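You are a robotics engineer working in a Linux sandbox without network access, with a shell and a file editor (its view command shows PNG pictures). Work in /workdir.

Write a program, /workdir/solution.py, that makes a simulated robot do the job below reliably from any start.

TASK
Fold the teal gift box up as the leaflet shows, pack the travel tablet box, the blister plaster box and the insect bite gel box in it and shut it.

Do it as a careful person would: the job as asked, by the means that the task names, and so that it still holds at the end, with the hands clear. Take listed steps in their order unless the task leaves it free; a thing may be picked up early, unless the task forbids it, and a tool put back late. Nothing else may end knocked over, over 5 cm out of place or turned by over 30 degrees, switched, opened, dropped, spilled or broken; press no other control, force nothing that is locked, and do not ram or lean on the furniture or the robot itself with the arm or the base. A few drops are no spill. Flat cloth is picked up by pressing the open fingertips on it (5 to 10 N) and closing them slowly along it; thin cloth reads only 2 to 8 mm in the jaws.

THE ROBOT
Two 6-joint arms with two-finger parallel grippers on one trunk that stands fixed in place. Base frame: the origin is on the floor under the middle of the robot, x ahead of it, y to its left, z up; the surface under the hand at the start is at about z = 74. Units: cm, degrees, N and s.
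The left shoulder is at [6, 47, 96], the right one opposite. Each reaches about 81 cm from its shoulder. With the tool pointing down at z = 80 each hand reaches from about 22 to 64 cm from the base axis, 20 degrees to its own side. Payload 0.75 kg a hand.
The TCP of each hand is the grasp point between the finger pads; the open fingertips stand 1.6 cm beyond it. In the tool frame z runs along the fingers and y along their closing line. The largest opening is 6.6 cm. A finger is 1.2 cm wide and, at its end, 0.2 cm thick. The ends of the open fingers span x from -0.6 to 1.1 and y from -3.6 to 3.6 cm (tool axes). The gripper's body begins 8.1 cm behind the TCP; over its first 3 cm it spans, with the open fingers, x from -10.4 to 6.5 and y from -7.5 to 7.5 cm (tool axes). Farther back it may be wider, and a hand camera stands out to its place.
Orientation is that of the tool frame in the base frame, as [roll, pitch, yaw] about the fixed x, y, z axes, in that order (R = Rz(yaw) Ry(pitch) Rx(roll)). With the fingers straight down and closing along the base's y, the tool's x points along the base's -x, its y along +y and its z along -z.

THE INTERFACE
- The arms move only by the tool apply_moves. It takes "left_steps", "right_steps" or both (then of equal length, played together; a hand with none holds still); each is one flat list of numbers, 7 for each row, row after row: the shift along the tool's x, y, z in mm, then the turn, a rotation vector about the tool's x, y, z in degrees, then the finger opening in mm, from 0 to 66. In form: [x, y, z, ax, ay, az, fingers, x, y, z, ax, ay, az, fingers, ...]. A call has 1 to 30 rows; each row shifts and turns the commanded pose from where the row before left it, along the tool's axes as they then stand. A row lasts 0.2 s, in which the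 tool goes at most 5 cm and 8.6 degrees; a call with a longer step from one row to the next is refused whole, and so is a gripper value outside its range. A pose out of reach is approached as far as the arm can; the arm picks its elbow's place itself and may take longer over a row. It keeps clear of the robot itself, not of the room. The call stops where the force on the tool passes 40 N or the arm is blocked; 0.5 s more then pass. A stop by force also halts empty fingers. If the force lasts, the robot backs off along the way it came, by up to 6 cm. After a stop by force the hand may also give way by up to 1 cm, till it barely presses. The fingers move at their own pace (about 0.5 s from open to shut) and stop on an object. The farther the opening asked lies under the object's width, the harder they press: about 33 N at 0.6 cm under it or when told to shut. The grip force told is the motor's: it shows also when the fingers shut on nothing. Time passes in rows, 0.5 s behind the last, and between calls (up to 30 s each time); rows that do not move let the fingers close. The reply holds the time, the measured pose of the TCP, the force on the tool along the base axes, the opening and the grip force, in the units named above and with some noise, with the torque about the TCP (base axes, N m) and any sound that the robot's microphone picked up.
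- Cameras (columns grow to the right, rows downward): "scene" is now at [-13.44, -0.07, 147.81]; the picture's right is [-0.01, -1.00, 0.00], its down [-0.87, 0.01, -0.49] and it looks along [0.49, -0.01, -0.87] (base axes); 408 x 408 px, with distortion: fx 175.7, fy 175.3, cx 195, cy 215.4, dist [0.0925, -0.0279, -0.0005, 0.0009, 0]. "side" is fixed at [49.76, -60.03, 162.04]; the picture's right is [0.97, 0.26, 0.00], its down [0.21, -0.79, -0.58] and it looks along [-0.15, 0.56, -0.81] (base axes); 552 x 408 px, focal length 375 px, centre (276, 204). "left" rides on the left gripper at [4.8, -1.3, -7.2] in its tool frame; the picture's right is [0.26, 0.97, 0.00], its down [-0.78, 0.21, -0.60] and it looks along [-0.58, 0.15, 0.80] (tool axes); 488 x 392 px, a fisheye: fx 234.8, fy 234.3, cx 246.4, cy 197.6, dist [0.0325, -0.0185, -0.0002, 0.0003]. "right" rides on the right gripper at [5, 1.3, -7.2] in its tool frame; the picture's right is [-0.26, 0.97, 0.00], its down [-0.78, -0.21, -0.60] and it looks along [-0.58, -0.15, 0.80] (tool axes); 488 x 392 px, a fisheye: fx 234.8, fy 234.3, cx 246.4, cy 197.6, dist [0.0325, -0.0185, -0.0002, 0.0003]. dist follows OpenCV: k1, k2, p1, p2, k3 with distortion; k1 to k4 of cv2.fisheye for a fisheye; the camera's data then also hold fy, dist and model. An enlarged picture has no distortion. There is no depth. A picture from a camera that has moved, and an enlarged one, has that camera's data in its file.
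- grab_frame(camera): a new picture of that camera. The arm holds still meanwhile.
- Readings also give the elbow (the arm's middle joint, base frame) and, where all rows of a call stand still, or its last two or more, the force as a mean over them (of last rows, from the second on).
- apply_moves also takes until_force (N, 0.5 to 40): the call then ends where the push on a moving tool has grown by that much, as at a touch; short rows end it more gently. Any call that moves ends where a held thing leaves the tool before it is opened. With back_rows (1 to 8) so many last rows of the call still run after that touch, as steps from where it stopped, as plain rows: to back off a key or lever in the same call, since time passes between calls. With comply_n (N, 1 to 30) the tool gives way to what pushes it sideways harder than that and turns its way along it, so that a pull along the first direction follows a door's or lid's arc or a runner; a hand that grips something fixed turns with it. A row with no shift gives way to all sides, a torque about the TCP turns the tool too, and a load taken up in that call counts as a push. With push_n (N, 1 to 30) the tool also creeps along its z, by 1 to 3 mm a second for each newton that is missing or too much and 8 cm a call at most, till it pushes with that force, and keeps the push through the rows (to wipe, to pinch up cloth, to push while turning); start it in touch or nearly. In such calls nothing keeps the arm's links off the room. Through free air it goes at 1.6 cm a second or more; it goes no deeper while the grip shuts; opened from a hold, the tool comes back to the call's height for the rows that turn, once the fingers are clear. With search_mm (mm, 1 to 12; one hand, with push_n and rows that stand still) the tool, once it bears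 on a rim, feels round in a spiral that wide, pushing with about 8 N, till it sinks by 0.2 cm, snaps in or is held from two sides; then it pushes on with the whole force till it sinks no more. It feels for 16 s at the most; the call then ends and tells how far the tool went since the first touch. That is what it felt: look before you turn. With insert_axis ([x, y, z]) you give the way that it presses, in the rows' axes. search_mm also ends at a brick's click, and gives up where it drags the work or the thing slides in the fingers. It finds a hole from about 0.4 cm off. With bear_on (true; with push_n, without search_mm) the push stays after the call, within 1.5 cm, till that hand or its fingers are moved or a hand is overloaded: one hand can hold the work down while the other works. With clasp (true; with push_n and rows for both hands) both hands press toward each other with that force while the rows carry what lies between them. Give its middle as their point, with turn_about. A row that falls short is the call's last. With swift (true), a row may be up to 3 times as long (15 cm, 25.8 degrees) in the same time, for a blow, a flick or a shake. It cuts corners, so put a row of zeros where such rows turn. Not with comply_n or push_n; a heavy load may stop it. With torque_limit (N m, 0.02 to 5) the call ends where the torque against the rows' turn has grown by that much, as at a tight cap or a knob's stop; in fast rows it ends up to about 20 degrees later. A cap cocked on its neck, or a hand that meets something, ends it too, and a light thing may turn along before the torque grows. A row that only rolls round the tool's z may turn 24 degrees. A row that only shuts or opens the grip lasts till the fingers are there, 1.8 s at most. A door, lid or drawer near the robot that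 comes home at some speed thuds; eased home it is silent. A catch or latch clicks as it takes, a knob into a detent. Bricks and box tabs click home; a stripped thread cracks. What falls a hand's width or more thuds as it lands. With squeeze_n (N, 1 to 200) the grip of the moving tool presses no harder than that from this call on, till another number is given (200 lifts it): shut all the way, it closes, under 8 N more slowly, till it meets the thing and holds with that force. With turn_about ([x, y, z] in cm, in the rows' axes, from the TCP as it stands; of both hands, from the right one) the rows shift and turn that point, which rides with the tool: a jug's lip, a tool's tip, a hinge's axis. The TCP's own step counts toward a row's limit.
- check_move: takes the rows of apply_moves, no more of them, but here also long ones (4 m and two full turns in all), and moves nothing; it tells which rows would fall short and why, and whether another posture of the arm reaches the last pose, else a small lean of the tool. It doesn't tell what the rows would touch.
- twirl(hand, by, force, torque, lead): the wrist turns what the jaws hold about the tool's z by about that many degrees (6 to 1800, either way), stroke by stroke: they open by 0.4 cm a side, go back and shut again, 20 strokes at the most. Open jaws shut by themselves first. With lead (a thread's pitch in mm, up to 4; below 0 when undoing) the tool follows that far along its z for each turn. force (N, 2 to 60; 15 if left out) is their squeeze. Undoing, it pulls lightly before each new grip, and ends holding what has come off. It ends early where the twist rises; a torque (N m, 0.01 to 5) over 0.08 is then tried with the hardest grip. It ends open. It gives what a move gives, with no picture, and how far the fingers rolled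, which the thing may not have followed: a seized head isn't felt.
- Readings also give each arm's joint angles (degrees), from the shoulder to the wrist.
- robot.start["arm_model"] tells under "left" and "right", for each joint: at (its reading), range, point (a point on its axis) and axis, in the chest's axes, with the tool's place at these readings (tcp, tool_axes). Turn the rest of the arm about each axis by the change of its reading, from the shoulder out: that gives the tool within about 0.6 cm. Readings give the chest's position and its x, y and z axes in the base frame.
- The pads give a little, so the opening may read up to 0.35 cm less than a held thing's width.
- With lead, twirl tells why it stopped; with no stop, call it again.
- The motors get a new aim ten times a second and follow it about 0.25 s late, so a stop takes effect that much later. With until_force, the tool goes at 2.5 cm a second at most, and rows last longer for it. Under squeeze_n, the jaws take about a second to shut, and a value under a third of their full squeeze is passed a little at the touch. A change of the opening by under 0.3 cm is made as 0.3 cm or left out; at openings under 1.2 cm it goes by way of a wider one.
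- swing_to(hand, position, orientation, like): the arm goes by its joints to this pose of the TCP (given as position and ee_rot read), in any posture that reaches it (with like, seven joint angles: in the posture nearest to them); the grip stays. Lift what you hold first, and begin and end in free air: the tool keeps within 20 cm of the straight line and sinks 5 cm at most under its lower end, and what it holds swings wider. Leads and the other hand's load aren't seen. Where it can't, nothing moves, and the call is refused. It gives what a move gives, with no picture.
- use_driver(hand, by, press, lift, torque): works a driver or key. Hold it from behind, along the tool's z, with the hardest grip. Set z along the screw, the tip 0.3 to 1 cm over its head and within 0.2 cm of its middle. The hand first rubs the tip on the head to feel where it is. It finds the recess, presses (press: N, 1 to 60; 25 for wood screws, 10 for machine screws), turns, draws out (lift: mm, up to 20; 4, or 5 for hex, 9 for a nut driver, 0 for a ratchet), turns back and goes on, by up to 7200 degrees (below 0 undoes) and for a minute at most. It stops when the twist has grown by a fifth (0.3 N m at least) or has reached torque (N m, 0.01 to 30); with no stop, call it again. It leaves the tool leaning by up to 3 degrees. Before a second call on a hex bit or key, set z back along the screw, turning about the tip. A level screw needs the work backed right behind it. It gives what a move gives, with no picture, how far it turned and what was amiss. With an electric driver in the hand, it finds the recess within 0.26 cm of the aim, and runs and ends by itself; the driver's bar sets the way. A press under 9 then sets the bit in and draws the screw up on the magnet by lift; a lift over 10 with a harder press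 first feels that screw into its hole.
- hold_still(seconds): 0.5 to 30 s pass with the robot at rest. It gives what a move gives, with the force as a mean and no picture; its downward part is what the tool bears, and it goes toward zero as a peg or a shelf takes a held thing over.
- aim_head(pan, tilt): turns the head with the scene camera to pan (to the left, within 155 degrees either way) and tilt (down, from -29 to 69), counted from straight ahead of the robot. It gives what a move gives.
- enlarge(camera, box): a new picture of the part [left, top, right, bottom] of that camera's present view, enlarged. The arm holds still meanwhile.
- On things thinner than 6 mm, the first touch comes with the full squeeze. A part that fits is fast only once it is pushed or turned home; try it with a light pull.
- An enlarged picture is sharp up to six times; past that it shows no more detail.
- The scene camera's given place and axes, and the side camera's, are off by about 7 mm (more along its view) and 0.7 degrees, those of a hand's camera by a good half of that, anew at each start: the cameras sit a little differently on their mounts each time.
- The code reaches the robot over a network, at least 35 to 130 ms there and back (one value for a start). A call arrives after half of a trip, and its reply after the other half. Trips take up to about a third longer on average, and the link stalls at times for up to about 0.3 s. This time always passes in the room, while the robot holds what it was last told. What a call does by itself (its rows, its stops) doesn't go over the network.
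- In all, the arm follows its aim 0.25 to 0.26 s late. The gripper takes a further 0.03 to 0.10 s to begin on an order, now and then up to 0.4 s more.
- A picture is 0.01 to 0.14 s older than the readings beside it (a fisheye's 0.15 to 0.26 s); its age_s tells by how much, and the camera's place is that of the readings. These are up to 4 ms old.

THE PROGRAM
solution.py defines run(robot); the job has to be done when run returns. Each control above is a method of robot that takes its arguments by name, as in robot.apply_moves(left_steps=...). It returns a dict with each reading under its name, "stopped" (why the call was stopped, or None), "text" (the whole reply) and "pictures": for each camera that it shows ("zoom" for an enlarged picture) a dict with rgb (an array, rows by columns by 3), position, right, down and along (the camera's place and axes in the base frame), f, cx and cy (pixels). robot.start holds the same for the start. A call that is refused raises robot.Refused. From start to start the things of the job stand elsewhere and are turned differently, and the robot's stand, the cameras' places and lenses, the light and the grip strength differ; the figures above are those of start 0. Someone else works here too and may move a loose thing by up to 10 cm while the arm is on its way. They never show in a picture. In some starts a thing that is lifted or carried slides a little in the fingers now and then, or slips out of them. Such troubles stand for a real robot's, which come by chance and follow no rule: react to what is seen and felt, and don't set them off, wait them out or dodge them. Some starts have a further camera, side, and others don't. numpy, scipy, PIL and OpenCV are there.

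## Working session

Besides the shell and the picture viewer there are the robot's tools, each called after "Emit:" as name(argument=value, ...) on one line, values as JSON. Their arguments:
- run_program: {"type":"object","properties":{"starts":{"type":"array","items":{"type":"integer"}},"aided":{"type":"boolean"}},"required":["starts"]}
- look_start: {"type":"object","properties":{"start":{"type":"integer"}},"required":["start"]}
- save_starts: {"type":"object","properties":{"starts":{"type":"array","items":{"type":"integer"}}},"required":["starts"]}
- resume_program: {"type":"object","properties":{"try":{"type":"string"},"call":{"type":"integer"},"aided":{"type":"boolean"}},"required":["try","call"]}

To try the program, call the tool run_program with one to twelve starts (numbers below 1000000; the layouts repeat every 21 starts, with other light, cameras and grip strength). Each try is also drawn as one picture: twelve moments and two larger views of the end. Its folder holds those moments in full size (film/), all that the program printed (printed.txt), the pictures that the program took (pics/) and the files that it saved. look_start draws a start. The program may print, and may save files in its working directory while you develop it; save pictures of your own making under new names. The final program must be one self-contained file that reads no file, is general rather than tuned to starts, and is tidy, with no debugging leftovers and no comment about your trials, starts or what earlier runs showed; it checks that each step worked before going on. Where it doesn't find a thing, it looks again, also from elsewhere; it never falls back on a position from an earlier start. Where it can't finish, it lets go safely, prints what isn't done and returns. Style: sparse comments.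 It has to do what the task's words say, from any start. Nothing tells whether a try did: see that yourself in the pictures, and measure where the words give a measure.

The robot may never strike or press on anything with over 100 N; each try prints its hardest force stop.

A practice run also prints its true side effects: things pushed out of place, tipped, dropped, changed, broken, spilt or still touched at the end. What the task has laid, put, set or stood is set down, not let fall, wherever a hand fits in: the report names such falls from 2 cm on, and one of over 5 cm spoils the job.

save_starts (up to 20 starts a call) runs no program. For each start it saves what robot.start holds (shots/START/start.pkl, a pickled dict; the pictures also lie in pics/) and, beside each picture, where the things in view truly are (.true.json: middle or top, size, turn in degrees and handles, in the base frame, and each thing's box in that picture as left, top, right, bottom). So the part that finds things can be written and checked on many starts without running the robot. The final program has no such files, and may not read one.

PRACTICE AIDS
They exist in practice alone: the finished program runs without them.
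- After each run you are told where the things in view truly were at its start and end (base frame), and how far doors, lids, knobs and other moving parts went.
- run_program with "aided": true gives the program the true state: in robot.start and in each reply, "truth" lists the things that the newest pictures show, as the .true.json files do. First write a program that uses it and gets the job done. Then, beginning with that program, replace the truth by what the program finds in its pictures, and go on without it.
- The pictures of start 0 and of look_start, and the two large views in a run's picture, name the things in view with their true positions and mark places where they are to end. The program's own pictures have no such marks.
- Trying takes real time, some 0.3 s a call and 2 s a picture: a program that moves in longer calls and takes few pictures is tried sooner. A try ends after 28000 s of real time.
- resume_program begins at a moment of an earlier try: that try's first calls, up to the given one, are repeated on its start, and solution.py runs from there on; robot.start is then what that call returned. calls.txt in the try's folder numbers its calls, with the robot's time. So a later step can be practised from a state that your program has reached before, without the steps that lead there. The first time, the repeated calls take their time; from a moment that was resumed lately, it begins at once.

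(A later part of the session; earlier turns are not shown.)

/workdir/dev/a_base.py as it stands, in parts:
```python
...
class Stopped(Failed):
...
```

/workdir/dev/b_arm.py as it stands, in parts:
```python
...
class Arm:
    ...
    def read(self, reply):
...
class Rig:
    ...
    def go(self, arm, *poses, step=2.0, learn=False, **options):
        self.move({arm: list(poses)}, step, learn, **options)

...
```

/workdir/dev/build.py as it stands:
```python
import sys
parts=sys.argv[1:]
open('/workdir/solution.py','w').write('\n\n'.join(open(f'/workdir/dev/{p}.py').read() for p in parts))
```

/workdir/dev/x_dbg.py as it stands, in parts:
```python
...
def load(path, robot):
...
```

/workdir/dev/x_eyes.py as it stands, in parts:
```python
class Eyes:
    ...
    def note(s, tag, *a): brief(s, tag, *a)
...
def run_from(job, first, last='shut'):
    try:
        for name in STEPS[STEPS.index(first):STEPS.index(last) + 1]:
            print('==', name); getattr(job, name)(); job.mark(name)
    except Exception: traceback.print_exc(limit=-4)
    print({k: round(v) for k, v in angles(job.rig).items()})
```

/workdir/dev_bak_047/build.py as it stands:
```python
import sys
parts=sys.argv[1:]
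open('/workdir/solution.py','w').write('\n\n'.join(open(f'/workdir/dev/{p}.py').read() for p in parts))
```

```bash
cd /workdir && cat dev/d_fold.py
```

```text
# ---------------------------------------------------------------- moves on the card

class Crease:
    """Tool poses in the plane across a crease: points are (outward, up), a positive tilt leans over the box."""

    def __init__(self, box, origin, out, along, lean, camera):
        self.origin, self.out, self.along = box.at(*origin, 0), box.dir(*out, 0), box.dir(*along, 0)
        self.lean, self.camera = lean, camera

    def pose(self, point, tilt, width, finger, force=(0, 0)):
        """Puts the outer fingertip (1), the inner one (-1) or their middle (0) at that point."""
        across = self.out * cos(tilt) + Z * sin(tilt)
        down = self.out * sin(tilt) - Z * cos(tilt)
        R = tool_frame(down * cos(self.lean) - self.along * sin(self.lean), self.along * self.camera)
        tip = (self.origin + self.out * point[0] + Z * point[1] - finger * across * (width / 2 + 0.07)
               - down * 0.49 * abs(sin(self.lean)))
        return Pose(tip, R, width, self.out * force[0] + Z * force[1])

    def span(self, inner, outer, force):
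        """Puts both fingertips at given points."""
        gap = np.asarray(outer) - inner
        return self.pose(inner, atan2(gap[1], gap[0]), np.linalg.norm(gap) - 0.14, -1, force)


def on_wall(wall, roll, radius):
    """A point on the inner wall's back, seen from the front crease."""
    return (polar(4.8, wall) + polar(0.7, wall + np.clip(roll - 22, 0, 90)) + polar(radius, wall + roll)
            + polar(0.2, wall + roll - 90) + [0, 0.15])


def leaning(arm, tip, tilt, width=0.0):
    radial = unit((tip - arm.shoulder) * [1, 1, 0])
    return Pose(tip + Z * 0.49 * sin(tilt), tool_frame(radial * sin(tilt) - Z * cos(tilt), -radial), width)


def track(arm, points):
    """The most upright poses in which the arm reaches all those points with ease, or None."""
    for tilt in range(5, 46, 5):
        poses = [leaning(arm, point, tilt) for point in points]
        if all(arm.reaches(pose, 6) for pose in poses):
            return poses


class Folder:
    """The moves that work the card."""

    def clear(self, *arms, height=11):
        self.rig.move({a: [a.aim.moved(force=0 * Z),
                           a.aim.moved(Z * max(0, TABLE + height - a.aim.tip[2]), force=0 * Z)] for a in arms})

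    def park(self, *arms):
        arms = [a for a in arms if a.aim is not a.park]
        if arms:
            self.clear(*arms)
            self.rig.travel(*[(a, a.park) for a in arms])

    def hover(self, arm, pose, height):
        self.clear(arm, height=height)
        high = pose.moved(Z * max(0, TABLE + height - pose.tip[2]), force=0 * Z)
        for _ in range(8):
            if not arm.reaches(high, 2):
                high = high.moved(0.5 * unit((arm.shoulder - high.tip) * [1, 1, 0]))
        self.rig.travel((arm, high))

    def approach(self, arm, pose, height=11, above=1.2):
        self.hover(arm, pose, height)
        if not self.held():
            self.confirm()
        self.rig.go(arm, pose.moved(Z * above, force=0 * Z), learn=True)
        self.rig.settle(arm)

    def held(self):
        return any(a.aim.force.any() for a in self.rig.arms.values())

    def rub(self, tracks, press):
        """Presses shut fingertips on something and slides it along."""
        rig = self.rig
        rig.move({a: [t[0].moved(Z)] for a, t in tracks.items()}, learn=True)
        rig.move({a: [t[0], t[0].moved(force=-press * Z)] for a, t in tracks.items()}, 0.4)
        rig.move({a: [p.moved(force=press * (0.36 * unit(p.tip - q.tip + 1e-6) - Z)) for q, p in zip(t, t[1:])]
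                  for a, t in tracks.items()}, 0.8)
        rig.move({a: [a.pose().moved(force=-4 * Z), a.pose().moved(Z)] for a in tracks}, 0.5)

    def drag(self, goal):
        """Slides the flat blank, with both hands where it has to turn."""
        start = self.box
        stages = [start.placed(start.c + t * (goal.c - start.c), start.yaw + t * wrap(goal.yaw - start.yaw))
                  for t in np.linspace(0, 1, 6)]

        def first(arm, spots):
            ways = ([box.at(u, v, CARD) for box in stages] for u, v in spots)
            return next(filter(None, (track(arm, w) for w in ways if min(p[0] for p in w) > self.edge + 2.5)), None)

        tracks = {self.front: first(self.front, [(u, v) for v in (-10, -5) for u in (0, 5, -5)]),
                  self.back: first(self.back, [(u, v) for v in (19, 23, 15) for u in (0, 5, -5)])}
        if not all(tracks.values()):
            stages = [start.placed(box.c + t * X * 2, start.yaw) for t, box in zip(np.linspace(0, 1, 6), stages)]
            arm = min(tracks, key=lambda a: np.linalg.norm(a.shoulder - start.c))
            tracks = {arm: first(arm, [(u, v) for v in (3, -3) for u in (0, -5)])}
            if not tracks[arm]:
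                raise Failed('the blank is out of reach')
        self.rig.travel(*[(a, t[0].moved(5 * Z)) for a, t in tracks.items()])
        self.confirm(1.0)
        self.rub(tracks, 11)
        self.box = stages[-1]

    def holding(self, arm, v, lean):
        side = 1 if arm is self.back else -1
        R = tool_frame(self.box.dir(0, -side * sin(lean), -cos(lean)), self.box.dir(1, 0, 0))
        return Pose(self.box.at(0, v, CARD + 0.1), R, 0)

    def hold(self, arm, v, lean):
        pose = self.holding(arm, v, lean)
        self.approach(arm, pose)
        self.rig.go(arm, pose, pose.moved(force=-27 * Z), step=0.6)

    def hold_lid(self, arm):
        """Walks the holding hand from the base over to the lid."""
        pose = self.holding(arm, 13.5, 44)
        self.rig.go(arm, arm.aim.moved(force=0 * Z), self.holding(arm, 5, 28).moved(1.5 * Z), pose.moved(2 * Z), step=1.0)
        self.note('over', arm)
        self.rig.go(arm, pose, pose.moved(force=-27 * Z), step=0.6)

    def slide(self, arm, centre):
        """Moves the box along with the hand that holds it."""
        shift = centre - self.box.c
        force = -12 * Z + 4 * unit(shift)
        self.rig.go(arm, arm.aim.moved(force=force), arm.aim.moved(shift, force=force),
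                    arm.aim.moved(shift, force=-25 * Z), step=0.8)
        self.box = self.box.placed(centre, self.box.yaw)

    def side_crease(self, side, u, v, lean):
        return Crease(self.box, (u * side, v), (side, 0), (0, 1), lean, -1)

    def front_crease(self, v=-7.65):
        return Crease(self.box, (0, v), (0, -1), (1, 0), 4, 1)

    def back_crease(self, v=7.65):
        return Crease(self.box, (0, v), (0, 1), (1, 0), 0, 1)

    def prise(self, arm, crease, length, top=38):
        """Bends a flat panel up a little: one tip presses inside the crease, the other squeezes the edge and lifts it."""
        rig, press = self.rig, 28
        inset = min(6.6 - length, 2.0)
        width = length + inset - 0.07

        def lifted(angle):
            pose = crease.span(vec(-inset, CARD - 0.05), polar(length + 0.07, angle) - [0, 0.02], (-8, -press))
            return pose.moved(shift, width=length - 2)

        down = crease.pose((length + 0.7, 0), -3.5, width, 1)
        touch = crease.pose((length, 0), -3.5, width, 1, (-5, -7))
        self.approach(arm, down)
        rig.go(arm, down, down.moved(force=-7 * Z), touch, touch, step=0.4)
        self.note('touch', arm, crease)
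        shift = arm.pose().tip - touch.tip
        rig.go(arm, lifted(0).moved(width=width), step=0.7)
        self.note('press', arm, crease)
        rig.go(arm, *[lifted(a) for a in (0, 1, 3, 5, top / 2, top)], step=0.8, squeeze_n=13)
        self.note('prised', arm, crease)
        kept = arm.width > length - 0.7
        loose = arm.pose().moved(width=arm.width + 0.3)
        rig.go(arm, loose.moved(force=-press * Z), loose.moved(0.3 * Z), loose.moved(Z + 0.5 * crease.out),
               step=0.9, squeeze_n=200)
        return kept

    def push(self, arm, crease, length, top, force, width):
        """Swings a panel that stands a little up over to that angle with the outer finger."""
        rig, grip = self.rig, length * 0.62

        def arc(angle, force):
            if angle < 75:
                depth = np.interp(angle, [6, 20, 40, 75], [length * sin(6) + 0.1, 0.8, 1.2, length - grip])
                point = polar(length, angle) - polar(depth, 75)
            else:
                point = polar(grip, angle) + polar(0.15, angle - 90)
            return crease.pose(point + [0, 0.12], np.interp(angle, [90, 150], [-8, -3]), width, 1,
                               polar(force, max(angle, 55) + 90))

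        beside = crease.pose((length + 0.6, 0), -8, width, 1)
        above = crease.pose((length + 1.0, 2.2), -8, width, 1)
        if np.linalg.norm(arm.aim.tip - above.tip) > 5:
            self.hover(arm, above, 11)
        rig.go(arm, above, beside.moved(0.5 * Z))
        rig.go(arm, beside, beside.moved(force=-4 * Z), arc(6, 0).moved(force=-3 * Z - 7 * crease.out), step=0.4)
        rig.go(arm, *[arc(a, 7) for a in (10, 20, 30)], step=0.5)
        rig.go(arm, *[arc(a, np.interp(a, [30, 60, 140, 175], [7, 6, 9, force])) for a in np.linspace(38, top, 14)],
               step=0.7)
        self.note('pushed', arm, crease)
        rig.go(arm, *[arc(a, 0).moved(Z * (top - a) / 30) for a in np.linspace(top, 65, 5)], step=1.2)

    def sweep_ear(self, arm, side, end, top=182):
        """Sweeps an ear round with one fingertip, low down so as not to tip the side over."""
        box = self.box
        wall, start = min(box.angles['side', side], 90), min(box.angles['ear', side, end], 60) - 22
        R = tool_frame(box.dir(0, -end * sin(22), -cos(22)), box.dir(0, -end, 0))

        def arc(angle, lift=0.0):
            height = np.interp(angle, [60, 135], [1.5, 3.3])
            gap = np.interp(angle, [-40, 0, 45, 90, 135, 170], [0.5, 0.15, 0.45, 0.6, 0.85, 0.85])
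            width = np.interp(angle, [-50, 0], [5.2, 3.0])
            along, inward = polar(4.0, angle) + polar(gap, angle - 90)
            u = 8.65 + (height + (angle > 100)) * cos(wall) - inward - width / 2 - 0.07
            return Pose(box.at(side * u, end * (7.3 + along), height + 0.2 + lift), R, width)

        self.approach(arm, arc(start), above=0.3)
        self.rig.go(arm, *[arc(a) for a in np.linspace(start, top, 15)], step=0.8)
        self.note('ear', arm)
        self.rig.go(arm, *[arc(a, (top - a) / 40) for a in np.linspace(top, 95, 4)], step=1.2)

    def nudge(self, arm, side):
        """Sets a side upright again."""
        crease = Crease(self.box, (8.65 * side, -3), (side, 0), (0, 1), -25, 1)
        beside = crease.pose((2.4, 3.6), 8, 4.5, 1)
        self.approach(arm, beside, above=0.3)
        self.rig.go(arm, beside, crease.pose((-0.1, 3.6), 8, 4.5, 1, (-3, 0)), step=0.5)
        self.note('nudge', arm, crease)
        self.rig.go(arm, crease.pose((1.0, 3.6), 8, 4.5, 1), step=0.3)

    def roll_front(self, arm):
        """Raises the front wall with the inner finger, curls the inner wall over and squeezes it home."""
        rig, crease = self.rig, self.front_crease()

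        def under(wall, roll, depth, force):
            point = on_wall(wall, roll, 4.5) - polar(depth, 78) - [0.15, 0]
            return crease.pose(point, -38, 0, -1, polar(force, 150))

        def behind(wall, roll, radius, width, force):
            return crease.pose(on_wall(wall, roll, radius), -38, width, -1, polar(force, wall + roll + 95))

        def astride(roll):
            return crease.span(on_wall(91, roll, np.interp(roll, [100, 150], [2.2, 3.8])),
                               (0.15, np.interp(roll, [100, 120, 150], [3.4, 2.7, 1.85])), (0, -7))

        def pinch(tilt, width, force):
            return crease.pose((0.15, 1.75), tilt, width, 1, (0, -force)).moved(width=0)

        start = crease.pose((10.8, 0.3), -38, 0, -1)
        self.approach(arm, start, above=0.6)
        rig.go(arm, start, under(0, 10, 0.6, 0), under(0, 10, 0.6, 3), step=0.3)
        rig.go(arm, under(5, 22, 0.7, 3), under(15, 33, 1.0, 3), under(28, 45, 1.4, 3), step=0.6)
        self.note('edge', arm)
        rig.go(arm, behind(50, 38, 2.9, 3, 3), behind(70, 32, 2.4, 6.2, 3), behind(90, 28, 2.1, 6.2, 4),
               behind(92, 50, 2.0, 6.2, 8), behind(92, 70, 2.0, 6.2, 10), behind(92, 90, 2.1, 5.6, 11), step=0.7)
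        self.note('raised', arm)
        rig.go(arm, *[astride(roll) for roll in (105, 120, 135, 150)], step=0.4)
        self.note('tuck', arm, crease)
        for tilt, width in ((2, 2.0), (-3, 1.4), (-8, 1.0)):
            rig.go(arm, pinch(tilt, width, 2), step=0.4)
            self.note('lift', arm, crease)
        for tilt, force in ((0, 10), (7, 22)):
            rig.go(arm, pinch(tilt, 1.0, force), step=0.4)
            self.note('seat', arm, crease)
        rig.go(arm, arm.aim.moved(width=3.0, force=0 * Z))

    def raise_back(self, arm):
        """Gets a fingertip under the flap's edge and swings the back wall up by it."""
        rig, crease = self.rig, self.back_crease()

        def under(wall, depth, force):
            point = polar(22.9, wall + 1.5) - polar(depth, max(wall, 78)) + [0, 0.25]
            return crease.pose(point, -38, 0, -1, polar(force, 155))

        start = crease.pose((23.8, 0.3), -38, 0, -1)
        self.approach(arm, start, above=0.6)
        rig.go(arm, start, under(0, 0.55, 0), under(0, 0.55, 3), step=0.3)
        rig.go(arm, under(4, 0.8, 3), under(10, 1.2, 3), under(20, 2.2, 3), step=0.6)
        self.note('scoop', arm)
        rig.go(arm, *[under(a, 2.6, 3) for a in np.linspace(30, 100, 7)], step=1.2)
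        self.note('raised', arm)
        rig.go(arm, *[under(a, 2.6, 0) for a in np.linspace(85, 32, 5)], step=1.6)
        rig.go(arm, arm.aim.moved(3 * crease.out), arm.aim.moved(3 * crease.out + 9 * Z))

    def lay_back(self, arm):
        """Presses the open lid down on the table."""
        crease = self.back_crease()

        def on(wall, force):
            return crease.pose(polar(16, wall) + [0, CARD], -4, 0, 0, (0, -force))

        self.hover(arm, on(55, 0), 21)
        self.rig.go(arm, on(55, 0), *[on(a, 3) for a in (40, 28, 16, 6)], on(0, 16), step=1.0)

    def anchor(self, arm):
        pose = self.front_crease().pose((-0.25, 5.1), -44, 0, 1)
        self.approach(arm, pose)
        self.rig.go(arm, pose, pose.moved(force=-24 * Z), step=0.6)

    def on_lid(self, wall, force=0, off=0.0):
        """The pose of a shut hand against the lid's end."""
        point = polar(19.12, wall) + [off, 0.15] + polar(0.15, wall - 45) - polar(1.8, np.clip(wall, 78, 90))
        return self.back_crease().pose(np.maximum(point, [-99, 0.3]), -38, 0, -1, polar(force, 168))

    def over_back(self, lid, force=0, backing=0):
        """One fingertip on the lid, the other behind the back wall."""
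        inner = vec(0, 4.95) + polar(4.6, 90 + lid) + polar(0.15, lid)
        outer = vec(np.interp(lid, [45, 58], [1.1, 0.15]), np.interp(lid, [45, 58], [4.8, 4.1]))
        if lid < 45:
            outer = inner + polar(np.interp(lid, [0, 45], [3, 5.6]), -38)
        return self.back_crease().span(inner, outer, polar(force, 180 + min(lid + 15, 90)) - [backing, 0])

    def at_flap(self, lid, flap, force=0, off=0.0):
        """One fingertip on the flap of the half shut lid, the other ahead of the front wall."""
        slope = 90 - lid
        point = vec(-15.3, 4.95) + polar(14.32, slope) + polar(2.3, slope - flap) + polar(0.15 + off, slope - flap + 90)
        return self.front_crease().pose(point, -55, 2.0, -1, polar(force, slope - flap - 110))

    def lower_lid(self):
        """Raises the back wall again and brings the lid over until its wings are inside."""
        rig, arm = self.rig, self.back
        slope = min(self.box.angles['back'] + self.box.angles['lid'], 85)
        self.hover(arm, self.on_lid(slope - 4, 0, 4.5), 16)
        rig.go(arm, self.on_lid(slope - 4, 0, 4.5), self.on_lid(slope - 4, 0, 1.5))
        rig.go(arm, *[self.on_lid(a, 3) for a in np.linspace(slope, 90, 7)], step=1.2)
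        self.note('up', arm)
        rig.go(arm, self.over_back(0, 5), step=1.2)
        rig.go(arm, *[self.over_back(a, 6) for a in (20, 40, 50, 62)], step=0.7)
        self.note('lowered', arm, self.back_crease())

    def tuck_flap(self):
        """Bends the flap in with one hand while the other backs the box up and lowers the lid."""
        rig, front, back = self.rig, self.front, self.back
        out = self.box.dir(0, -3, 0)
        rig.go(front, front.aim.moved(force=0 * Z), front.aim.moved(out + Z, force=0 * Z),
               self.at_flap(60, 45).moved(out), self.at_flap(60, 45, 0, 1.5))
        for lid, flap, force in ((60, 55, 2), (63, 75, 4), (68, 92, 8), (73, 100, 10), (76, 102, 11), (79, 102, 11)):
            rig.move({front: [self.at_flap(lid, flap, force)], back: [self.over_back(lid, 6, force)]}, 0.5)
            self.note(f'f{lid} {flap}', front, self.front_crease())
        rig.move({front: [front.aim.moved(out + 1.5 * Z, force=0 * Z)], back: [self.over_back(80, 9)]}, 0.5)
        rig.go(back, self.over_back(84, 10), step=0.4)
        self.note('down', back)
        rig.go(back, back.aim.moved(force=0 * Z), back.aim.moved(self.box.dir(0, 1, 1), force=0 * Z), step=0.4)

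    def press_rim(self):
        """Presses the lid's edge down flush with the front wall."""
        pose = self.front_crease().pose((-0.6, 5.05), 0, 1.8, 1)
        self.approach(self.front, pose, above=2.5)
        self.rig.go(self.front, pose, pose.moved(force=-26 * Z), step=0.4)
        self.note('rim', self.front, self.front_crease())
```

```bash
cd /workdir && cat dev/d_pack.py dev/e_job.py
```

```text
# ---------------------------------------------------------------- moves on the cartons

LEAN = 22


def gripping(point, axis, width):
    """Jaws across a carton that lies along that axis, the hand leaning back toward the axis."""
    return Pose(point + Z * (0.55 + 0.49 * sin(LEAN)), tool_frame(-Z * cos(LEAN) - axis * sin(LEAN), axis), width)


class Packer:
    """The moves that shift the cartons."""

    def nearer_arm(self, carton):
        return min(self.rig.arms.values(), key=lambda a: np.linalg.norm(a.shoulder - carton.c))

    def grasp(self, arm, carton):
        axes = sorted((carton.axis, -carton.axis), key=lambda a: a @ (carton.c - arm.shoulder))
        poses = (gripping(carton.c, axis, 6.6) for axis in axes)
        return next((p for p in poses if arm.reaches(p, 3) and arm.reaches(p.moved(7 * Z), 3)), None)

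    def pull_in(self, arm, carton):
        """Draws a far carton toward the arm with a fingertip on its top."""
        top = carton.c + Z * carton.size[2]
        way = unit((arm.shoulder - top) * [1, 1, 0]) * max(4, np.linalg.norm((arm.shoulder - top)[:2]) - 56)
        poses = track(arm, [top + t * way for t in np.linspace(0, 1, 4)])
        if not poses:
            raise Failed('the %s is out of reach' % carton.name)
        self.hover(arm, poses[0], 7)
        self.confirm_carton(arm, carton)
        self.rub({arm: poses}, 7)

    def pick(self, arm, carton):
        rig, pose = self.rig, self.grasp(arm, carton)
        self.hover(arm, pose, 8)
        self.confirm_carton(arm, carton)
        pose = self.grasp(arm, carton) or pose
        rig.go(arm, pose.moved(2.5 * Z), learn=True)
        rig.settle(arm)
        rig.go(arm, pose, step=0.6, learn=True)
        shut = pose.moved(width=0)
        rig.go(arm, shut, shut, shut, shut, shut, step=0.5, squeeze_n=10)
        self.note('picked', arm)
        self.check_grip(arm, carton)

    def check_grip(self, arm, carton):
        if not -0.6 < arm.width - carton.size[1] < 0.4:
            raise Stopped('the %s is not in the jaws' % carton.name)

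    def put(self, arm, carton, point, axis, height):
        rig, pose = self.rig, gripping(point, axis, 0)
        self.hover(arm, pose, height)
        self.check_grip(arm, carton)
        rig.go(arm, pose.moved(2.5 * Z), learn=True)
        rig.settle(arm)
        self.check_grip(arm, carton)
        rig.go(arm, pose, pose.moved(force=-2 * Z), step=0.6)
        self.note('put', arm)
        loose = pose.moved(width=carton.size[1] + 0.5)
        rig.go(arm, loose, loose, loose, loose.moved(2.5 * Z), step=0.6, squeeze_n=200)
        carton.c, carton.axis = point, axis

    def spread(self, arm, axis):
        """Opens the jaws between two cartons to make room for the third."""
        pose = gripping(self.box.at(0, 0.3, CARD), axis, 0)
        wide = pose.moved(width=4.5)
        self.rig.go(arm, arm.aim.moved(width=0), pose.moved(2.5 * Z), learn=True)
        self.rig.go(arm, pose, wide, wide, wide, wide.moved(width=3.5), wide.moved(2.5 * Z, width=3.5), step=0.5)
# ---------------------------------------------------------------- the job

class Job(Folder, Packer, Eyes):
    def __init__(self, robot):
        self.rig = Rig(robot)
        self.cartons = [Carton('travel tablet box', (8.5, 4.0, 1.8)), Carton('blister plaster box', (9.0, 4.2, 1.7)),
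                        Carton('insect bite gel box', (10.0, 3.0, 2.0))]

    def until(self, done, step, what, tries=4):
        """Repeats a step until a fresh look shows that it has worked."""
        for _ in range(tries):
            if done():
                return
            try:
                step()
            except Stopped as stop:
                self.note('STOP %s' % stop)
            self.park(*[a for a in self.rig.arms.values() if a is not self.holder])
            self.look()
        if not done():
            raise Failed(what)

    def station(self, y):
        x = np.clip(self.edge + 8.9, 42, 44.5)
        return vec(x, self.box.flip * (y + np.sign(y) * 0.45 * (x - 42)), TABLE)

    def secure(self, arm, v, lean, y):
        """Has that hand hold the base down, at the place on the table where the next folds are made."""
        if self.holder is not arm:
            self.release()
            self.hold(arm, v, lean)
            self.holder = arm
        if np.linalg.norm(self.box.c - self.station(y)) > 2:
            self.slide(arm, self.station(y))
            self.look()

    def release(self):
        self.holder = None
        self.park(*self.rig.arms.values())
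        self.look()

    def zone(self):
        """The part of the table that the blank and the hands sweep."""
        box = self.box
        goals = [box.placed(self.station(y), 90 + 90 * box.flip) for y in (-7, 3)]
        points = [b.at(u, v, 0) for b, m in zip([box] + goals, (0, 0.5, 4.5))
                  for u in (-13.5 - m / 2, 13.5 + m / 2) for v in (-18 - m, 31 + m)]
        return cv2.convexHull(np.float32(points)[:, :2])

    def in_way(self, carton):
        return any(cv2.pointPolygonTest(self.zone(), p[:2].tolist(), True) > -0.5 for p in carton.corners())

    def free_spot(self, arm, carton):
        others = [c.c for c in self.cartons if c is not carton]
        spots = sorted((vec(x, y, TABLE) for x in range(30, 66, 2) for y in range(-60, 61, 2)),
                       key=lambda p: np.linalg.norm(p - carton.c))
        for spot in spots:
            if (30 < np.linalg.norm((spot - arm.shoulder)[:2]) < 57 and self.on_table(spot)
                    and cv2.pointPolygonTest(self.zone(), spot[:2].tolist(), True) < -4.5
                    and all(np.linalg.norm(spot - p) > 11.5 for p in others)):
                return spot
        raise Failed('there is no free place for the %s' % carton.name)

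    def set_aside(self, carton):
        arm = self.nearer_arm(carton)
        if not self.grasp(arm, carton):
            return self.pull_in(arm, carton)
        spot = self.free_spot(arm, carton)
        self.pick(arm, carton)
        self.put(arm, carton, spot, -X, 4.5)

    def make_room(self):
        def out_of_way(carton):
            return not self.in_way(carton) and self.grasp(self.nearer_arm(carton), carton)

        for carton in self.cartons:
            self.until(lambda: out_of_way(carton), lambda: self.set_aside(carton), 'moving the %s aside' % carton.name)

    def centre_blank(self):
        goal = self.box.placed(self.station(-7), 90 + 90 * self.box.flip)
        self.until(lambda: np.linalg.norm(self.box.c - goal.c) < 1.5 and abs(wrap(self.box.yaw - goal.yaw)) < 4,
                   lambda: self.drag(goal), 'centring the blank', 7)

    def angle(self, *hinge):
        return self.box.angles[hinge if len(hinge) > 1 else hinge[0]]

    def fold_sides(self):
        def fold(side):
            self.secure(self.front, -1.8, 42, -7)
            lean = 27 if side < 0 else 16
            if self.angle('side', side) > 5 or self.prise(self.back, self.side_crease(side, 8.65, 3.8, lean), 4.8):
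                self.push(self.back, self.side_crease(side, 8.65, 3.3, lean), 4.8, 175 - 3 * side, 22 - 3 * side, 6)

        for side in (-1, 1):
            self.until(lambda: self.angle('side', side) > 80, lambda: fold(side), 'folding a side up')

    def fold_ears(self):
        def fold(side, end):
            if end > 0:
                self.secure(self.front, -1.8, 42, -7)
            else:
                self.secure(self.back, 4, 42, 3)
            self.sweep_ear(self.back if end > 0 else self.front, side, end)

        for end in (1, -1):
            for side in (-1, 1):
                self.until(lambda: self.angle('ear', side, end) > 84, lambda: fold(side, end), 'folding an ear in')
            self.mark('ears%d' % end)

    def fold_front(self):
        def fold():
            self.secure(self.back, 4, 42, 3)
            for side in (-1, 1):
                if self.angle('side', side) < 86:
                    self.nudge(self.front, side)
            if self.angle('inner') > 4 or self.prise(self.front, self.front_crease(-13.15), 4.5):
                self.roll_front(self.front)

        self.until(lambda: self.angle('inner') + self.angle('top') > 170, fold, 'rolling the front wall into its slots')

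    def fold_back(self):
        def fold():
            self.secure(self.front, 1, 28, 3)
            if self.angle('flap') > 4 or self.prise(self.back, self.back_crease(26.77), 3.9, 32):
                self.raise_back(self.back)

        self.until(lambda: self.angle('back') > 25, fold, 'folding the back wall up')

    def fold_lid(self):
        def wing(side):
            lean = 22 if side < 0 else 10
            if self.angle('wing', side) > 5 or self.prise(self.back, self.side_crease(side, 8.2, 21.5, lean), 4.1):
                self.push(self.back, self.side_crease(side, 8.2, 22, lean + 5), 4.1, 185, 16, 4)

        self.lay_back(self.back)
        self.note('laid', self.back)
        self.hold_lid(self.front)
        self.note('lidheld', self.front)
        self.park(self.back)
        self.look()
        self.mark('laid')
        for side in (-1, 1):
            self.until(lambda: self.angle('wing', side) > 88, lambda: wing(side), 'bending a wing')
        self.until(lambda: self.angle('flap') > 40, lambda: self.push(self.back, self.back_crease(26.77), 3.9, 98, 18, 3),
                   'bending the flap')
        self.rig.go(self.front, self.front.aim.moved(force=0 * Z), self.front.aim.moved(self.box.dir(0, -2, 6), force=0 * Z), step=0.6)
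        self.release()

    def inside(self, carton):
        return np.all(np.abs((carton.corners() - self.box.at(0, 0.3, 0)) @ self.box.A)[:, :2] < (7.8, 6.6))

    def pack(self):
        def pack(carton, u):
            arm = self.nearer_arm(carton)
            if not self.grasp(arm, carton):
                return self.pull_in(arm, carton)
            axis = self.box.dir(0, 1 if arm is self.back else -1, 0)
            self.pick(arm, carton)
            self.put(arm, carton, self.box.at(u, 0.3, CARD), axis, 19 if arm is self.back else 8)
            if u < 0:
                self.spread(arm, axis)
            self.clear(arm, height=19)

        for carton, u in zip(self.cartons, (3.3, -3.3, 0)):
            self.until(lambda: self.inside(carton), lambda: pack(carton, u), 'packing the ' + carton.name)

    def shut(self):
        def lower():
            self.anchor(self.front)
            self.lower_lid()
            self.tuck_flap()

        self.until(lambda: self.angle('back') + self.angle('lid') > 168, lower, 'tucking the lid in')
        self.press_rim()
        self.release()
```

```bash
cd /workdir && sed -i 's/return cv2.convexHull(np.float32(points)\[:, :2\])/return cv2.convexHull(np.float32(points)[:, :2].copy())/' dev/e_job.py && cat > dev/e2.py <<'EOF'
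def run(robot):
    job = load('048_start2/setup', robot)
    run_from(job, 'make_room')
EOF
python3 dev/build.py a_base b_arm c_box c_see x_dbg x_eyes d_fold d_pack e_job e2; cat runs/048_start2/printed.txt | head -30; tail -3 runs/048_start2/calls.txt
```

```text
== setup
look1     box[0.0 0.0 0.0]
[-0.18  0.18  0.07  0.25 -0.77 -1.31 -0.18 -0.08  0.1   0.08 -0.08 -0.02 -0.   -0.11 -0.8  -0.23  0.39  0.15  0.42 -0.24] [0.19 0.21 0.08 0.07 0.27 0.21] 6 12
[-0.98 -0.07 -0.76  3.48  0.64 -0.87 -0.09 -0.14 -0.11 -0.07  0.02 -0.03 -0.04  0.01  0.33  0.03 -0.05  0.02 -0.15  0.5 ] [0.12 0.07 0.03 0.08 0.21 0.21] 6 12
look2     box[0.0 0.0 0.0]
CHECKPOINT setup call 31
== make_room
Traceback (most recent call last):
  File "solution.py", line 1139, in out_of_way
    return not self.in_way(carton) and self.grasp(self.nearer_arm(carton), carton)
               ~~~~~~~~~~~^^^^^^^^
  File "solution.py", line 1116, in in_way
    return any(cv2.pointPolygonTest(self.zone(), p[:2].tolist(), True) > -0.5 for p in carton.corners())
  File "solution.py", line 1116, in <genexpr>
    return any(cv2.pointPolygonTest(self.zone(), p[:2].tolist(), True) > -0.5 for p in carton.corners())
                                    ~~~~~~~~~^^
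  File "solution.py", line 1113, in zone
    return cv2.convexHull(np.float32(points)[:, :2])
           ~~~~~~~~~~~~~~^^^^^^^^^^^^^^^^^^^^^^^^^^^
cv2.error: OpenCV(4.12.0) /io/opencv/modules/imgproc/src/convhull.cpp:143: error: (-215:Assertion failed) total >= 0 && (depth == CV_32F || depth == CV_32S) in function 'convexHull'

{'rw': 0, 'FL': 0, 'LID': 0, 'rbe': 0, 'IW': 0, 'BW': 0, 'WT': 0, 'lw': 0, 'FW': 0, 'rfe': 0, 'RS': 0}
29 46.4 s grab_frame
30 51.2 s apply_moves
31 51.2 s enlarge
```

Emit:
resume_program(try="048_start2", call=31, aided=true)

```text
start 2: the program ran to its end; ended at 144 s after 55 calls; force stops 0; side effects: tk gel was dropped, not set down; insect bite gel box was let fall 14 cm into its place; picture: runs/049_start2/film.png
truly, at the start (base frame, cm): teal gift box middle [46.1, -2.9, 74.1], turned -172.0 degrees; travel tablet box middle [46.4, 24.7, 74.9], turned -97.0 degrees; teal gift box inside top [46.1, -3.1, 74.3], turned -172.0 degrees; blister plaster box middle [56.5, 35.1, 74.8], turned 12.0 degrees; insect bite gel box middle [62.9, -39.7, 75.0], turned 103.0 degrees; teal gift box inner wall middle [43.9, 12.4, 74.1], turned to 0.0 degrees (shut 90.0, open 0.0); teal gift box wall top middle [44.3, 9.8, 74.1], turned to -0.0 degrees (shut 90.0, open 0.0); teal gift box front wall middle [44.7, 7.1, 74.1], turned to -0.0 degrees (shut 90.0, open 0.0); teal gift box right front ear middle [33.7, 5.7, 74.1], turned to -0.0 degrees (shut 90.0, open 0.0); teal gift box left front ear middle [55.6, 8.8, 74.1], turned to -0.0 degrees (shut 90.0, open 0.0); teal gift box right back ear middle [36.5, -14.4, 74.1], turned to 0.0 degrees (shut 90.0, open 0.0); teal gift box right side middle [35.1, -4.4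, 74.1], turned to 0.0 degrees (shut 90.0, open 0.0); teal gift box right lid wing middle [38.9, -24.0, 74.1], turned to 0.0 degrees (shut 90.0, open 0.0); teal gift box back wall middle [47.4, -12.9, 74.1], turned to -0.0 degrees (shut 90.0, open 0.0); teal gift box left side middle [57.0, -1.4, 74.1], turned to 0.0 degrees (shut 90.0, open 0.0); teal gift box lid middle [48.8, -22.4, 74.1], turned to 0.0 degrees (shut 90.0, open 0.0)
truly, at the end (base frame, cm): teal gift box middle [46.0, -2.9, 74.1], turned -172.0 degrees; travel tablet box middle [44.0, 32.1, 74.9], turned 0.0 degrees; teal gift box inside top [46.0, -3.1, 74.3], turned -172.0 degrees; blister plaster box middle [56.5, 35.1, 74.8], turned 12.0 degrees; insect bite gel box middle [44.1, -31.4, 75.3], turned 119.0 degrees; teal gift box right lid wing middle [38.7, -24.0, 74.2], turned to 0.0 degrees (shut 90.0, open 0.0); teal gift box lid flap middle [49.9, -31.4, 74.1], turned to -0.0 degrees (shut 90.0, open 0.0); teal gift box lid middle [48.6, -22.4, 74.2], turned to -0.0 degrees (shut 90.0, open 0.0); teal gift box right back ear middle [36.4, -14.4, 74.2], turned to 0.0 degrees (shut 90.0, open 0.0); teal gift box inner wall middle [44.0, 12.4, 74.2], turned to -0.0 degrees (shut 90.0, open 0.0); teal gift box back wall middle [47.4, -12.9, 74.2], turned to 0.0 degrees (shut 90.0, open 0.0); teal gift box wall top middle [44.3, 9.8, 74.2], turned to -0.0 degrees (shut 90.0, open 0.0); teal gift box left lid wing middle [58.6, -21.4, 74.2], turned to 0.0 degrees (shut 90.0, open 0.0); teal gift box front wall middle [44.7, 7.0, 74.2], turned to 0.0 degrees (shut 90.0, open 0.0); teal gift box right front ear middle [33.7, 5.7, 74.2], turned to 0.0 degrees (shut 90.0, open 0.0); teal gift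 box right side middle [35.1, -4.4, 74.2], turned to 0.0 degrees (shut 90.0, open 0.0)
truly, parts that move: teal gift box inner wall turns from 90 (shut) to 0 (open) degrees: 0 at the start, 0 to 0 on the way, -0 at the end; teal gift box wall top turns from 90 (shut) to 0 (open) degrees: -0 at the start, -0 to -0 on the way, -0 at the end; teal gift box front wall turns from 90 (shut) to 0 (open) degrees: -0 at the start, -0 to -0 on the way, 0 at the end; teal gift box right front ear turns from 90 (shut) to 0 (open) degrees: -0 at the start, -0 to -0 on the way, 0 at the end; teal gift box left front ear turns from 90 (shut) to 0 (open) degrees: -0 at the start, -0 to -0 on the way, -0 at the end; teal gift box right back ear turns from 90 (shut) to 0 (open) degrees: 0 at the start, 0 to 0 on the way, 0 at the end; teal gift box right side turns from 90 (shut) to 0 (open) degrees: 0 at the start, 0 to 0 on the way, 0 at the end; teal gift box right lid wing turns from 90 (shut) to 0 (open) degrees: 0 at the start, 0 to 0 on the way, 0 at the end
== make_room
picked    box[0.0 0.0 0.0] F=[-5  1  5] e=[ 0.02  0.03 -0.12]
put       box[-0.0 0.0 -0.0] F=[-9  5  8] e=[ 0.   -0.12 -0.09]
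look3     box[0.0 0.0 0.0]
picked    box[0.0 0.0 0.0] F=[2 0 3] e=[ 0.04  0.02 -0.14]
STOP the insect bite gel box is not in the jaws  box[0.0 0.0 0.0]
look4     box[0.0 0.0 0.0]
picked    box[0.0 0.0 0.0] F=[25  8 -6] e=[-0.05 -0.08  0.13]
STOP the insect bite gel box is not in the jaws  box[0.0 0.0 0.0]
look5     box[0.0 0.0 0.0]
picked    box[0.0 0.0 -0.2] F=[ 1  0 -7] e=[-0.23 -0.11  0.2 ]
STOP the insect bite gel box is not in the jaws  box[0.0 0.0 -0.2]
look6     box[0.0 0.0 0.0]
picked    box[0.0 -0.0 0.0] F=[-7 -4  3] e=[-0.05 -0.09  0.01]
STOP the insect bite gel box is not in the jaws  box[0.0 -0.0 0.0]
look7     box[0.0 0.0 0.0]
Traceback (most recent call last):
  File "solution.py", line 650, in run_from
    print('==', name); getattr(job, name)(); job.mark(name)
                       ~~~~~~~~~~~~~~~~~~^^
  File "solution.py", line 1142, in make_room
    self.until(lambda: out_of_way(carton), lambda: self.set_aside(carton), 'moving the %s aside' % carton.name)
    ~~~~~~~~~~^^^^^^^^^^^^^^^^^^^^^^^^^^^^^^^^^^^^^^^^^^^^^^^^^^^^^^^^^^^^^^^^^^^^^^^^^^^^^^^^^^^^^^^^^^^^^^^^^
  File "solution.py", line 1086, in until
    raise Failed(what)
<run_path>.Failed: moving the insect bite gel box aside
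{'rw': 0, 'FL': 0, 'LID': 0, 'rbe': 0, 'IW': 0, 'BW': 0, 'WT': 0, 'lw': 0, 'FW': 0, 'rfe': 0, 'RS': 0}
```

```bash
cd /workdir && python3 - <<'EOF'
import json,glob
for s in (2,7,0):
    f=glob.glob(f'shots/{s}/**/*scene*.true.json',recursive=True)[0]
    d=json.load(open(f))
    L=d if isinstance(d,list) else d.get('things',d)
    for t in L:
        if 'gift box ' not in t['name']: print(s,t)
EOF
ls runs/049_start2 runs/049_start2/pics | head -60; cat runs/049_start2/calls.txt | tail -26
```

```text
2 {'name': 'teal gift box', 'centre': [46.1, -2.9, 74.1], 'size': [17.3, 15.3, 0.3], 'yaw': -172.0, 'tilt': 0, 'foot_top_z': [74.0, 74.3], 'box': [170, 193, 203, 222]}
2 {'name': 'travel tablet box', 'centre': [46.4, 24.7, 74.9], 'size': [8.5, 4.0, 1.8], 'yaw': -97.0, 'tilt': 0, 'foot_top_z': [74.0, 75.8], 'box': [125, 207, 143, 215]}
2 {'name': 'blister plaster box', 'centre': [56.5, 35.1, 74.8], 'size': [9.0, 4.2, 1.7], 'yaw': 12.0, 'tilt': 0, 'foot_top_z': [74.0, 75.7], 'box': [112, 191, 123, 206]}
2 {'name': 'insect bite gel box', 'centre': [62.9, -39.7, 75.0], 'size': [10.0, 3.0, 2.0], 'yaw': 103.0, 'tilt': 0, 'foot_top_z': [74.0, 76.0], 'box': [233, 175, 250, 183]}
7 {'name': 'teal gift box', 'centre': [47.1, -2.2, 74.1], 'size': [17.3, 15.3, 0.3], 'yaw': 172.0, 'tilt': 0, 'foot_top_z': [74.0, 74.3], 'box': [165, 208, 195, 234]}
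7 {'name': 'travel tablet box', 'centre': [47.0, 28.6, 74.9], 'size': [8.5, 4.0, 1.8], 'yaw': 33.0, 'tilt': 0, 'foot_top_z': [74.0, 75.8], 'box': [112, 219, 128, 235]}
7 {'name': 'blister plaster box', 'centre': [63.7, 27.2, 74.8], 'size': [9.0, 4.2, 1.7], 'yaw': 64.0, 'tilt': 0, 'foot_top_z': [74.0, 75.7], 'box': [122, 198, 135, 209]}
7 {'name': 'insect bite gel box', 'centre': [69.9, -42.5, 75.0], 'size': [10.0, 3.0, 2.0], 'yaw': 100.0, 'tilt': 0, 'foot_top_z': [74.0, 76.0], 'box': [236, 179, 250, 187]}
0 {'name': 'teal gift box', 'centre': [38.7, 1.0, 74.1], 'size': [17.3, 15.3, 0.3], 'yaw': 152.0, 'tilt': 0, 'foot_top_z': [74.0, 74.3], 'box': [171, 184, 212, 219]}
0 {'name': 'travel tablet box', 'centre': [56.6, 23.7, 74.9], 'size': [8.5, 4.0, 1.8], 'yaw': -24.0, 'tilt': 0, 'foot_top_z': [74.0, 75.8], 'box': [144, 167, 158, 182]}
0 {'name': 'blister plaster box', 'centre': [52.3, 39.0, 74.8], 'size': [9.0, 4.2, 1.7], 'yaw': 78.0, 'tilt': 0, 'foot_top_z': [74.0, 75.7], 'box': [113, 176, 132, 186]}
0 {'name': 'insect bite gel box', 'centre': [39.5, -39.9, 75.0], 'size': [10.0, 3.0, 2.0], 'yaw': -15.0, 'tilt': 0, 'foot_top_z': [74.0, 76.0], 'box': [268, 187, 276, 206]}
runs/049_start2:
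calls.txt
film
film.png
look03.pkl
look04.pkl
look05.pkl
look06.pkl
look07.pkl
pics
printed.txt
solution.py
wrist01.pkl
wrist02.pkl
wrist03.pkl
wrist04.pkl
wrist05.pkl

runs/049_start2/pics:
039_zoom.json
039_zoom.png
043_left.json
043_left.png
060_zoom.json
060_zoom.png
064_right.json
064_right.png
075_zoom.json
075_zoom.png
078_right.json
078_right.png
086_zoom.json
086_zoom.png
089_right.json
089_right.png
097_zoom.json
097_zoom.png
100_right.json
100_right.png
107_zoom.json
107_zoom.png
61 102.8 s apply_moves
62 102.9 s grab_frame
63 104.5 s apply_moves
64 106.0 s apply_moves
65 107.6 s apply_moves
66 109.9 s apply_moves
67 113.5 s apply_moves
68 113.6 s enlarge
69 115.0 s apply_moves
70 118.3 s apply_moves
71 118.4 s grab_frame
72 120.0 s apply_moves
73 121.5 s apply_moves
74 123.3 s apply_moves
75 125.6 s apply_moves
76 129.0 s apply_moves
77 129.1 s enlarge
78 130.5 s apply_moves
79 133.8 s apply_moves
80 133.9 s grab_frame
81 135.4 s apply_moves
82 137.0 s apply_moves
83 138.6 s apply_moves
84 140.8 s apply_moves
85 144.1 s apply_moves
86 144.2 s enlarge
```

View /workdir/runs/049_start2/film.png

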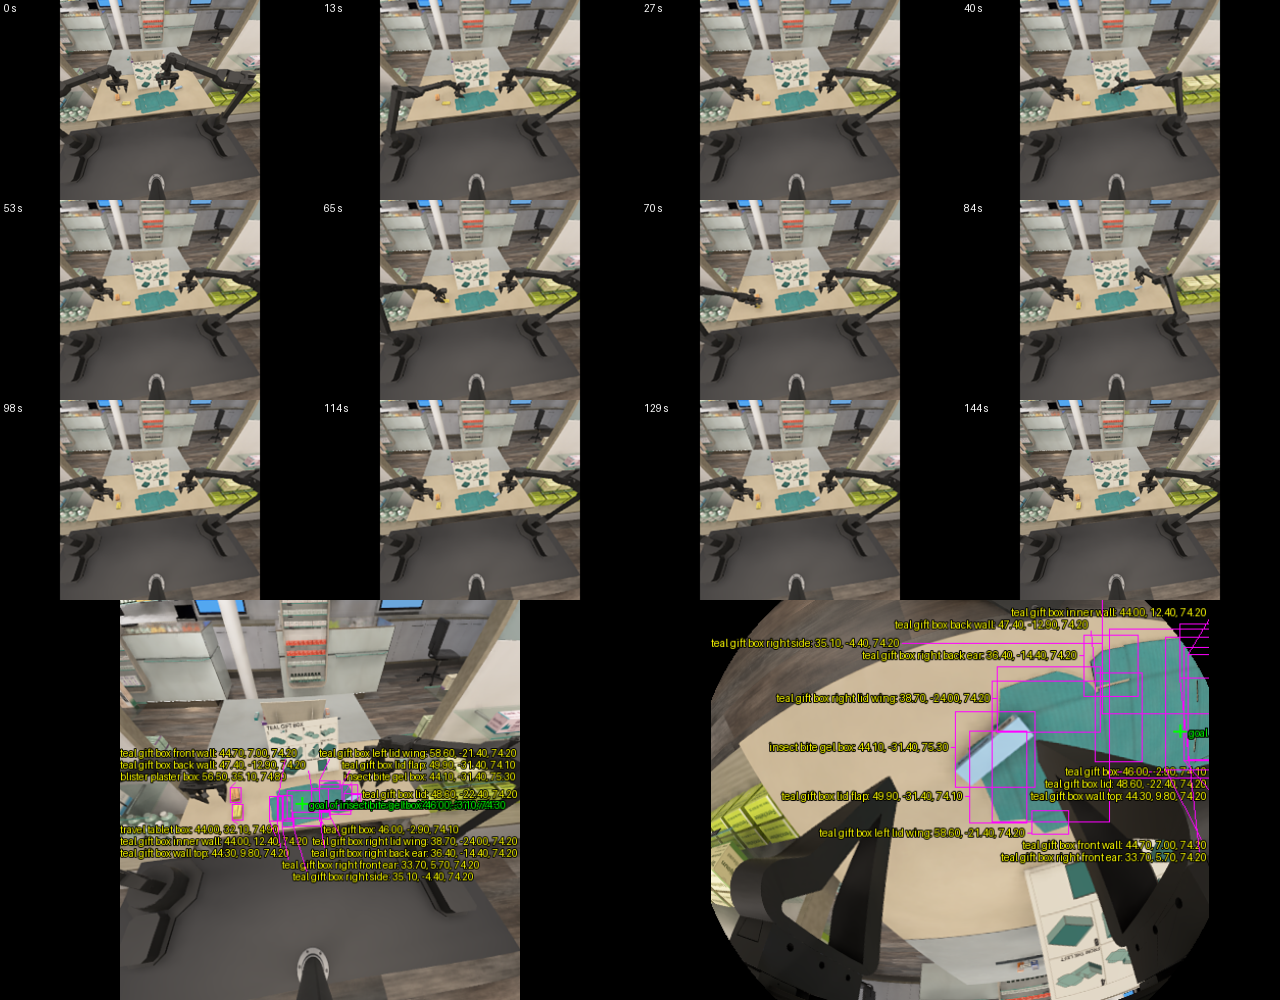

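```bash
cd /workdir && python3 - <<'EOF'
import re
p='dev/d_pack.py'; s=open(p).read()
s=s.replace("""        self.note('picked', arm)
        self.check_grip(arm, carton)
""","""        self.note('picked w=%s g=%s' % (arm.width, rig.last[arm.name + '_gripper_force']), arm)
        rig.go(arm, shut, shut, shut, step=0.5)
        self.note('picked w=%s g=%s' % (arm.width, rig.last[arm.name + '_gripper_force']), arm)
        if not self.grips(arm, carton):
            rig.go(arm, pose, pose, pose, squeeze_n=200)
            raise Stopped('the %s is not in the jaws' % carton.name)
""")
s=s.replace("""    def check_grip(self, arm, carton):
        if not -0.6 < arm.width - carton.size[1] < 0.4:
""","""    def grips(self, arm, carton):
        return -0.6 < arm.width - carton.size[1] < 0.4

    def check_grip(self, arm, carton):
        self.note('carried w=%s' % arm.width)
        if not self.grips(arm, carton):
""")
open(p,'w').write(s)
EOF
python3 dev/build.py a_base b_arm c_box c_see x_dbg x_eyes d_fold d_pack e_job e2
```

```text
(no output)
```

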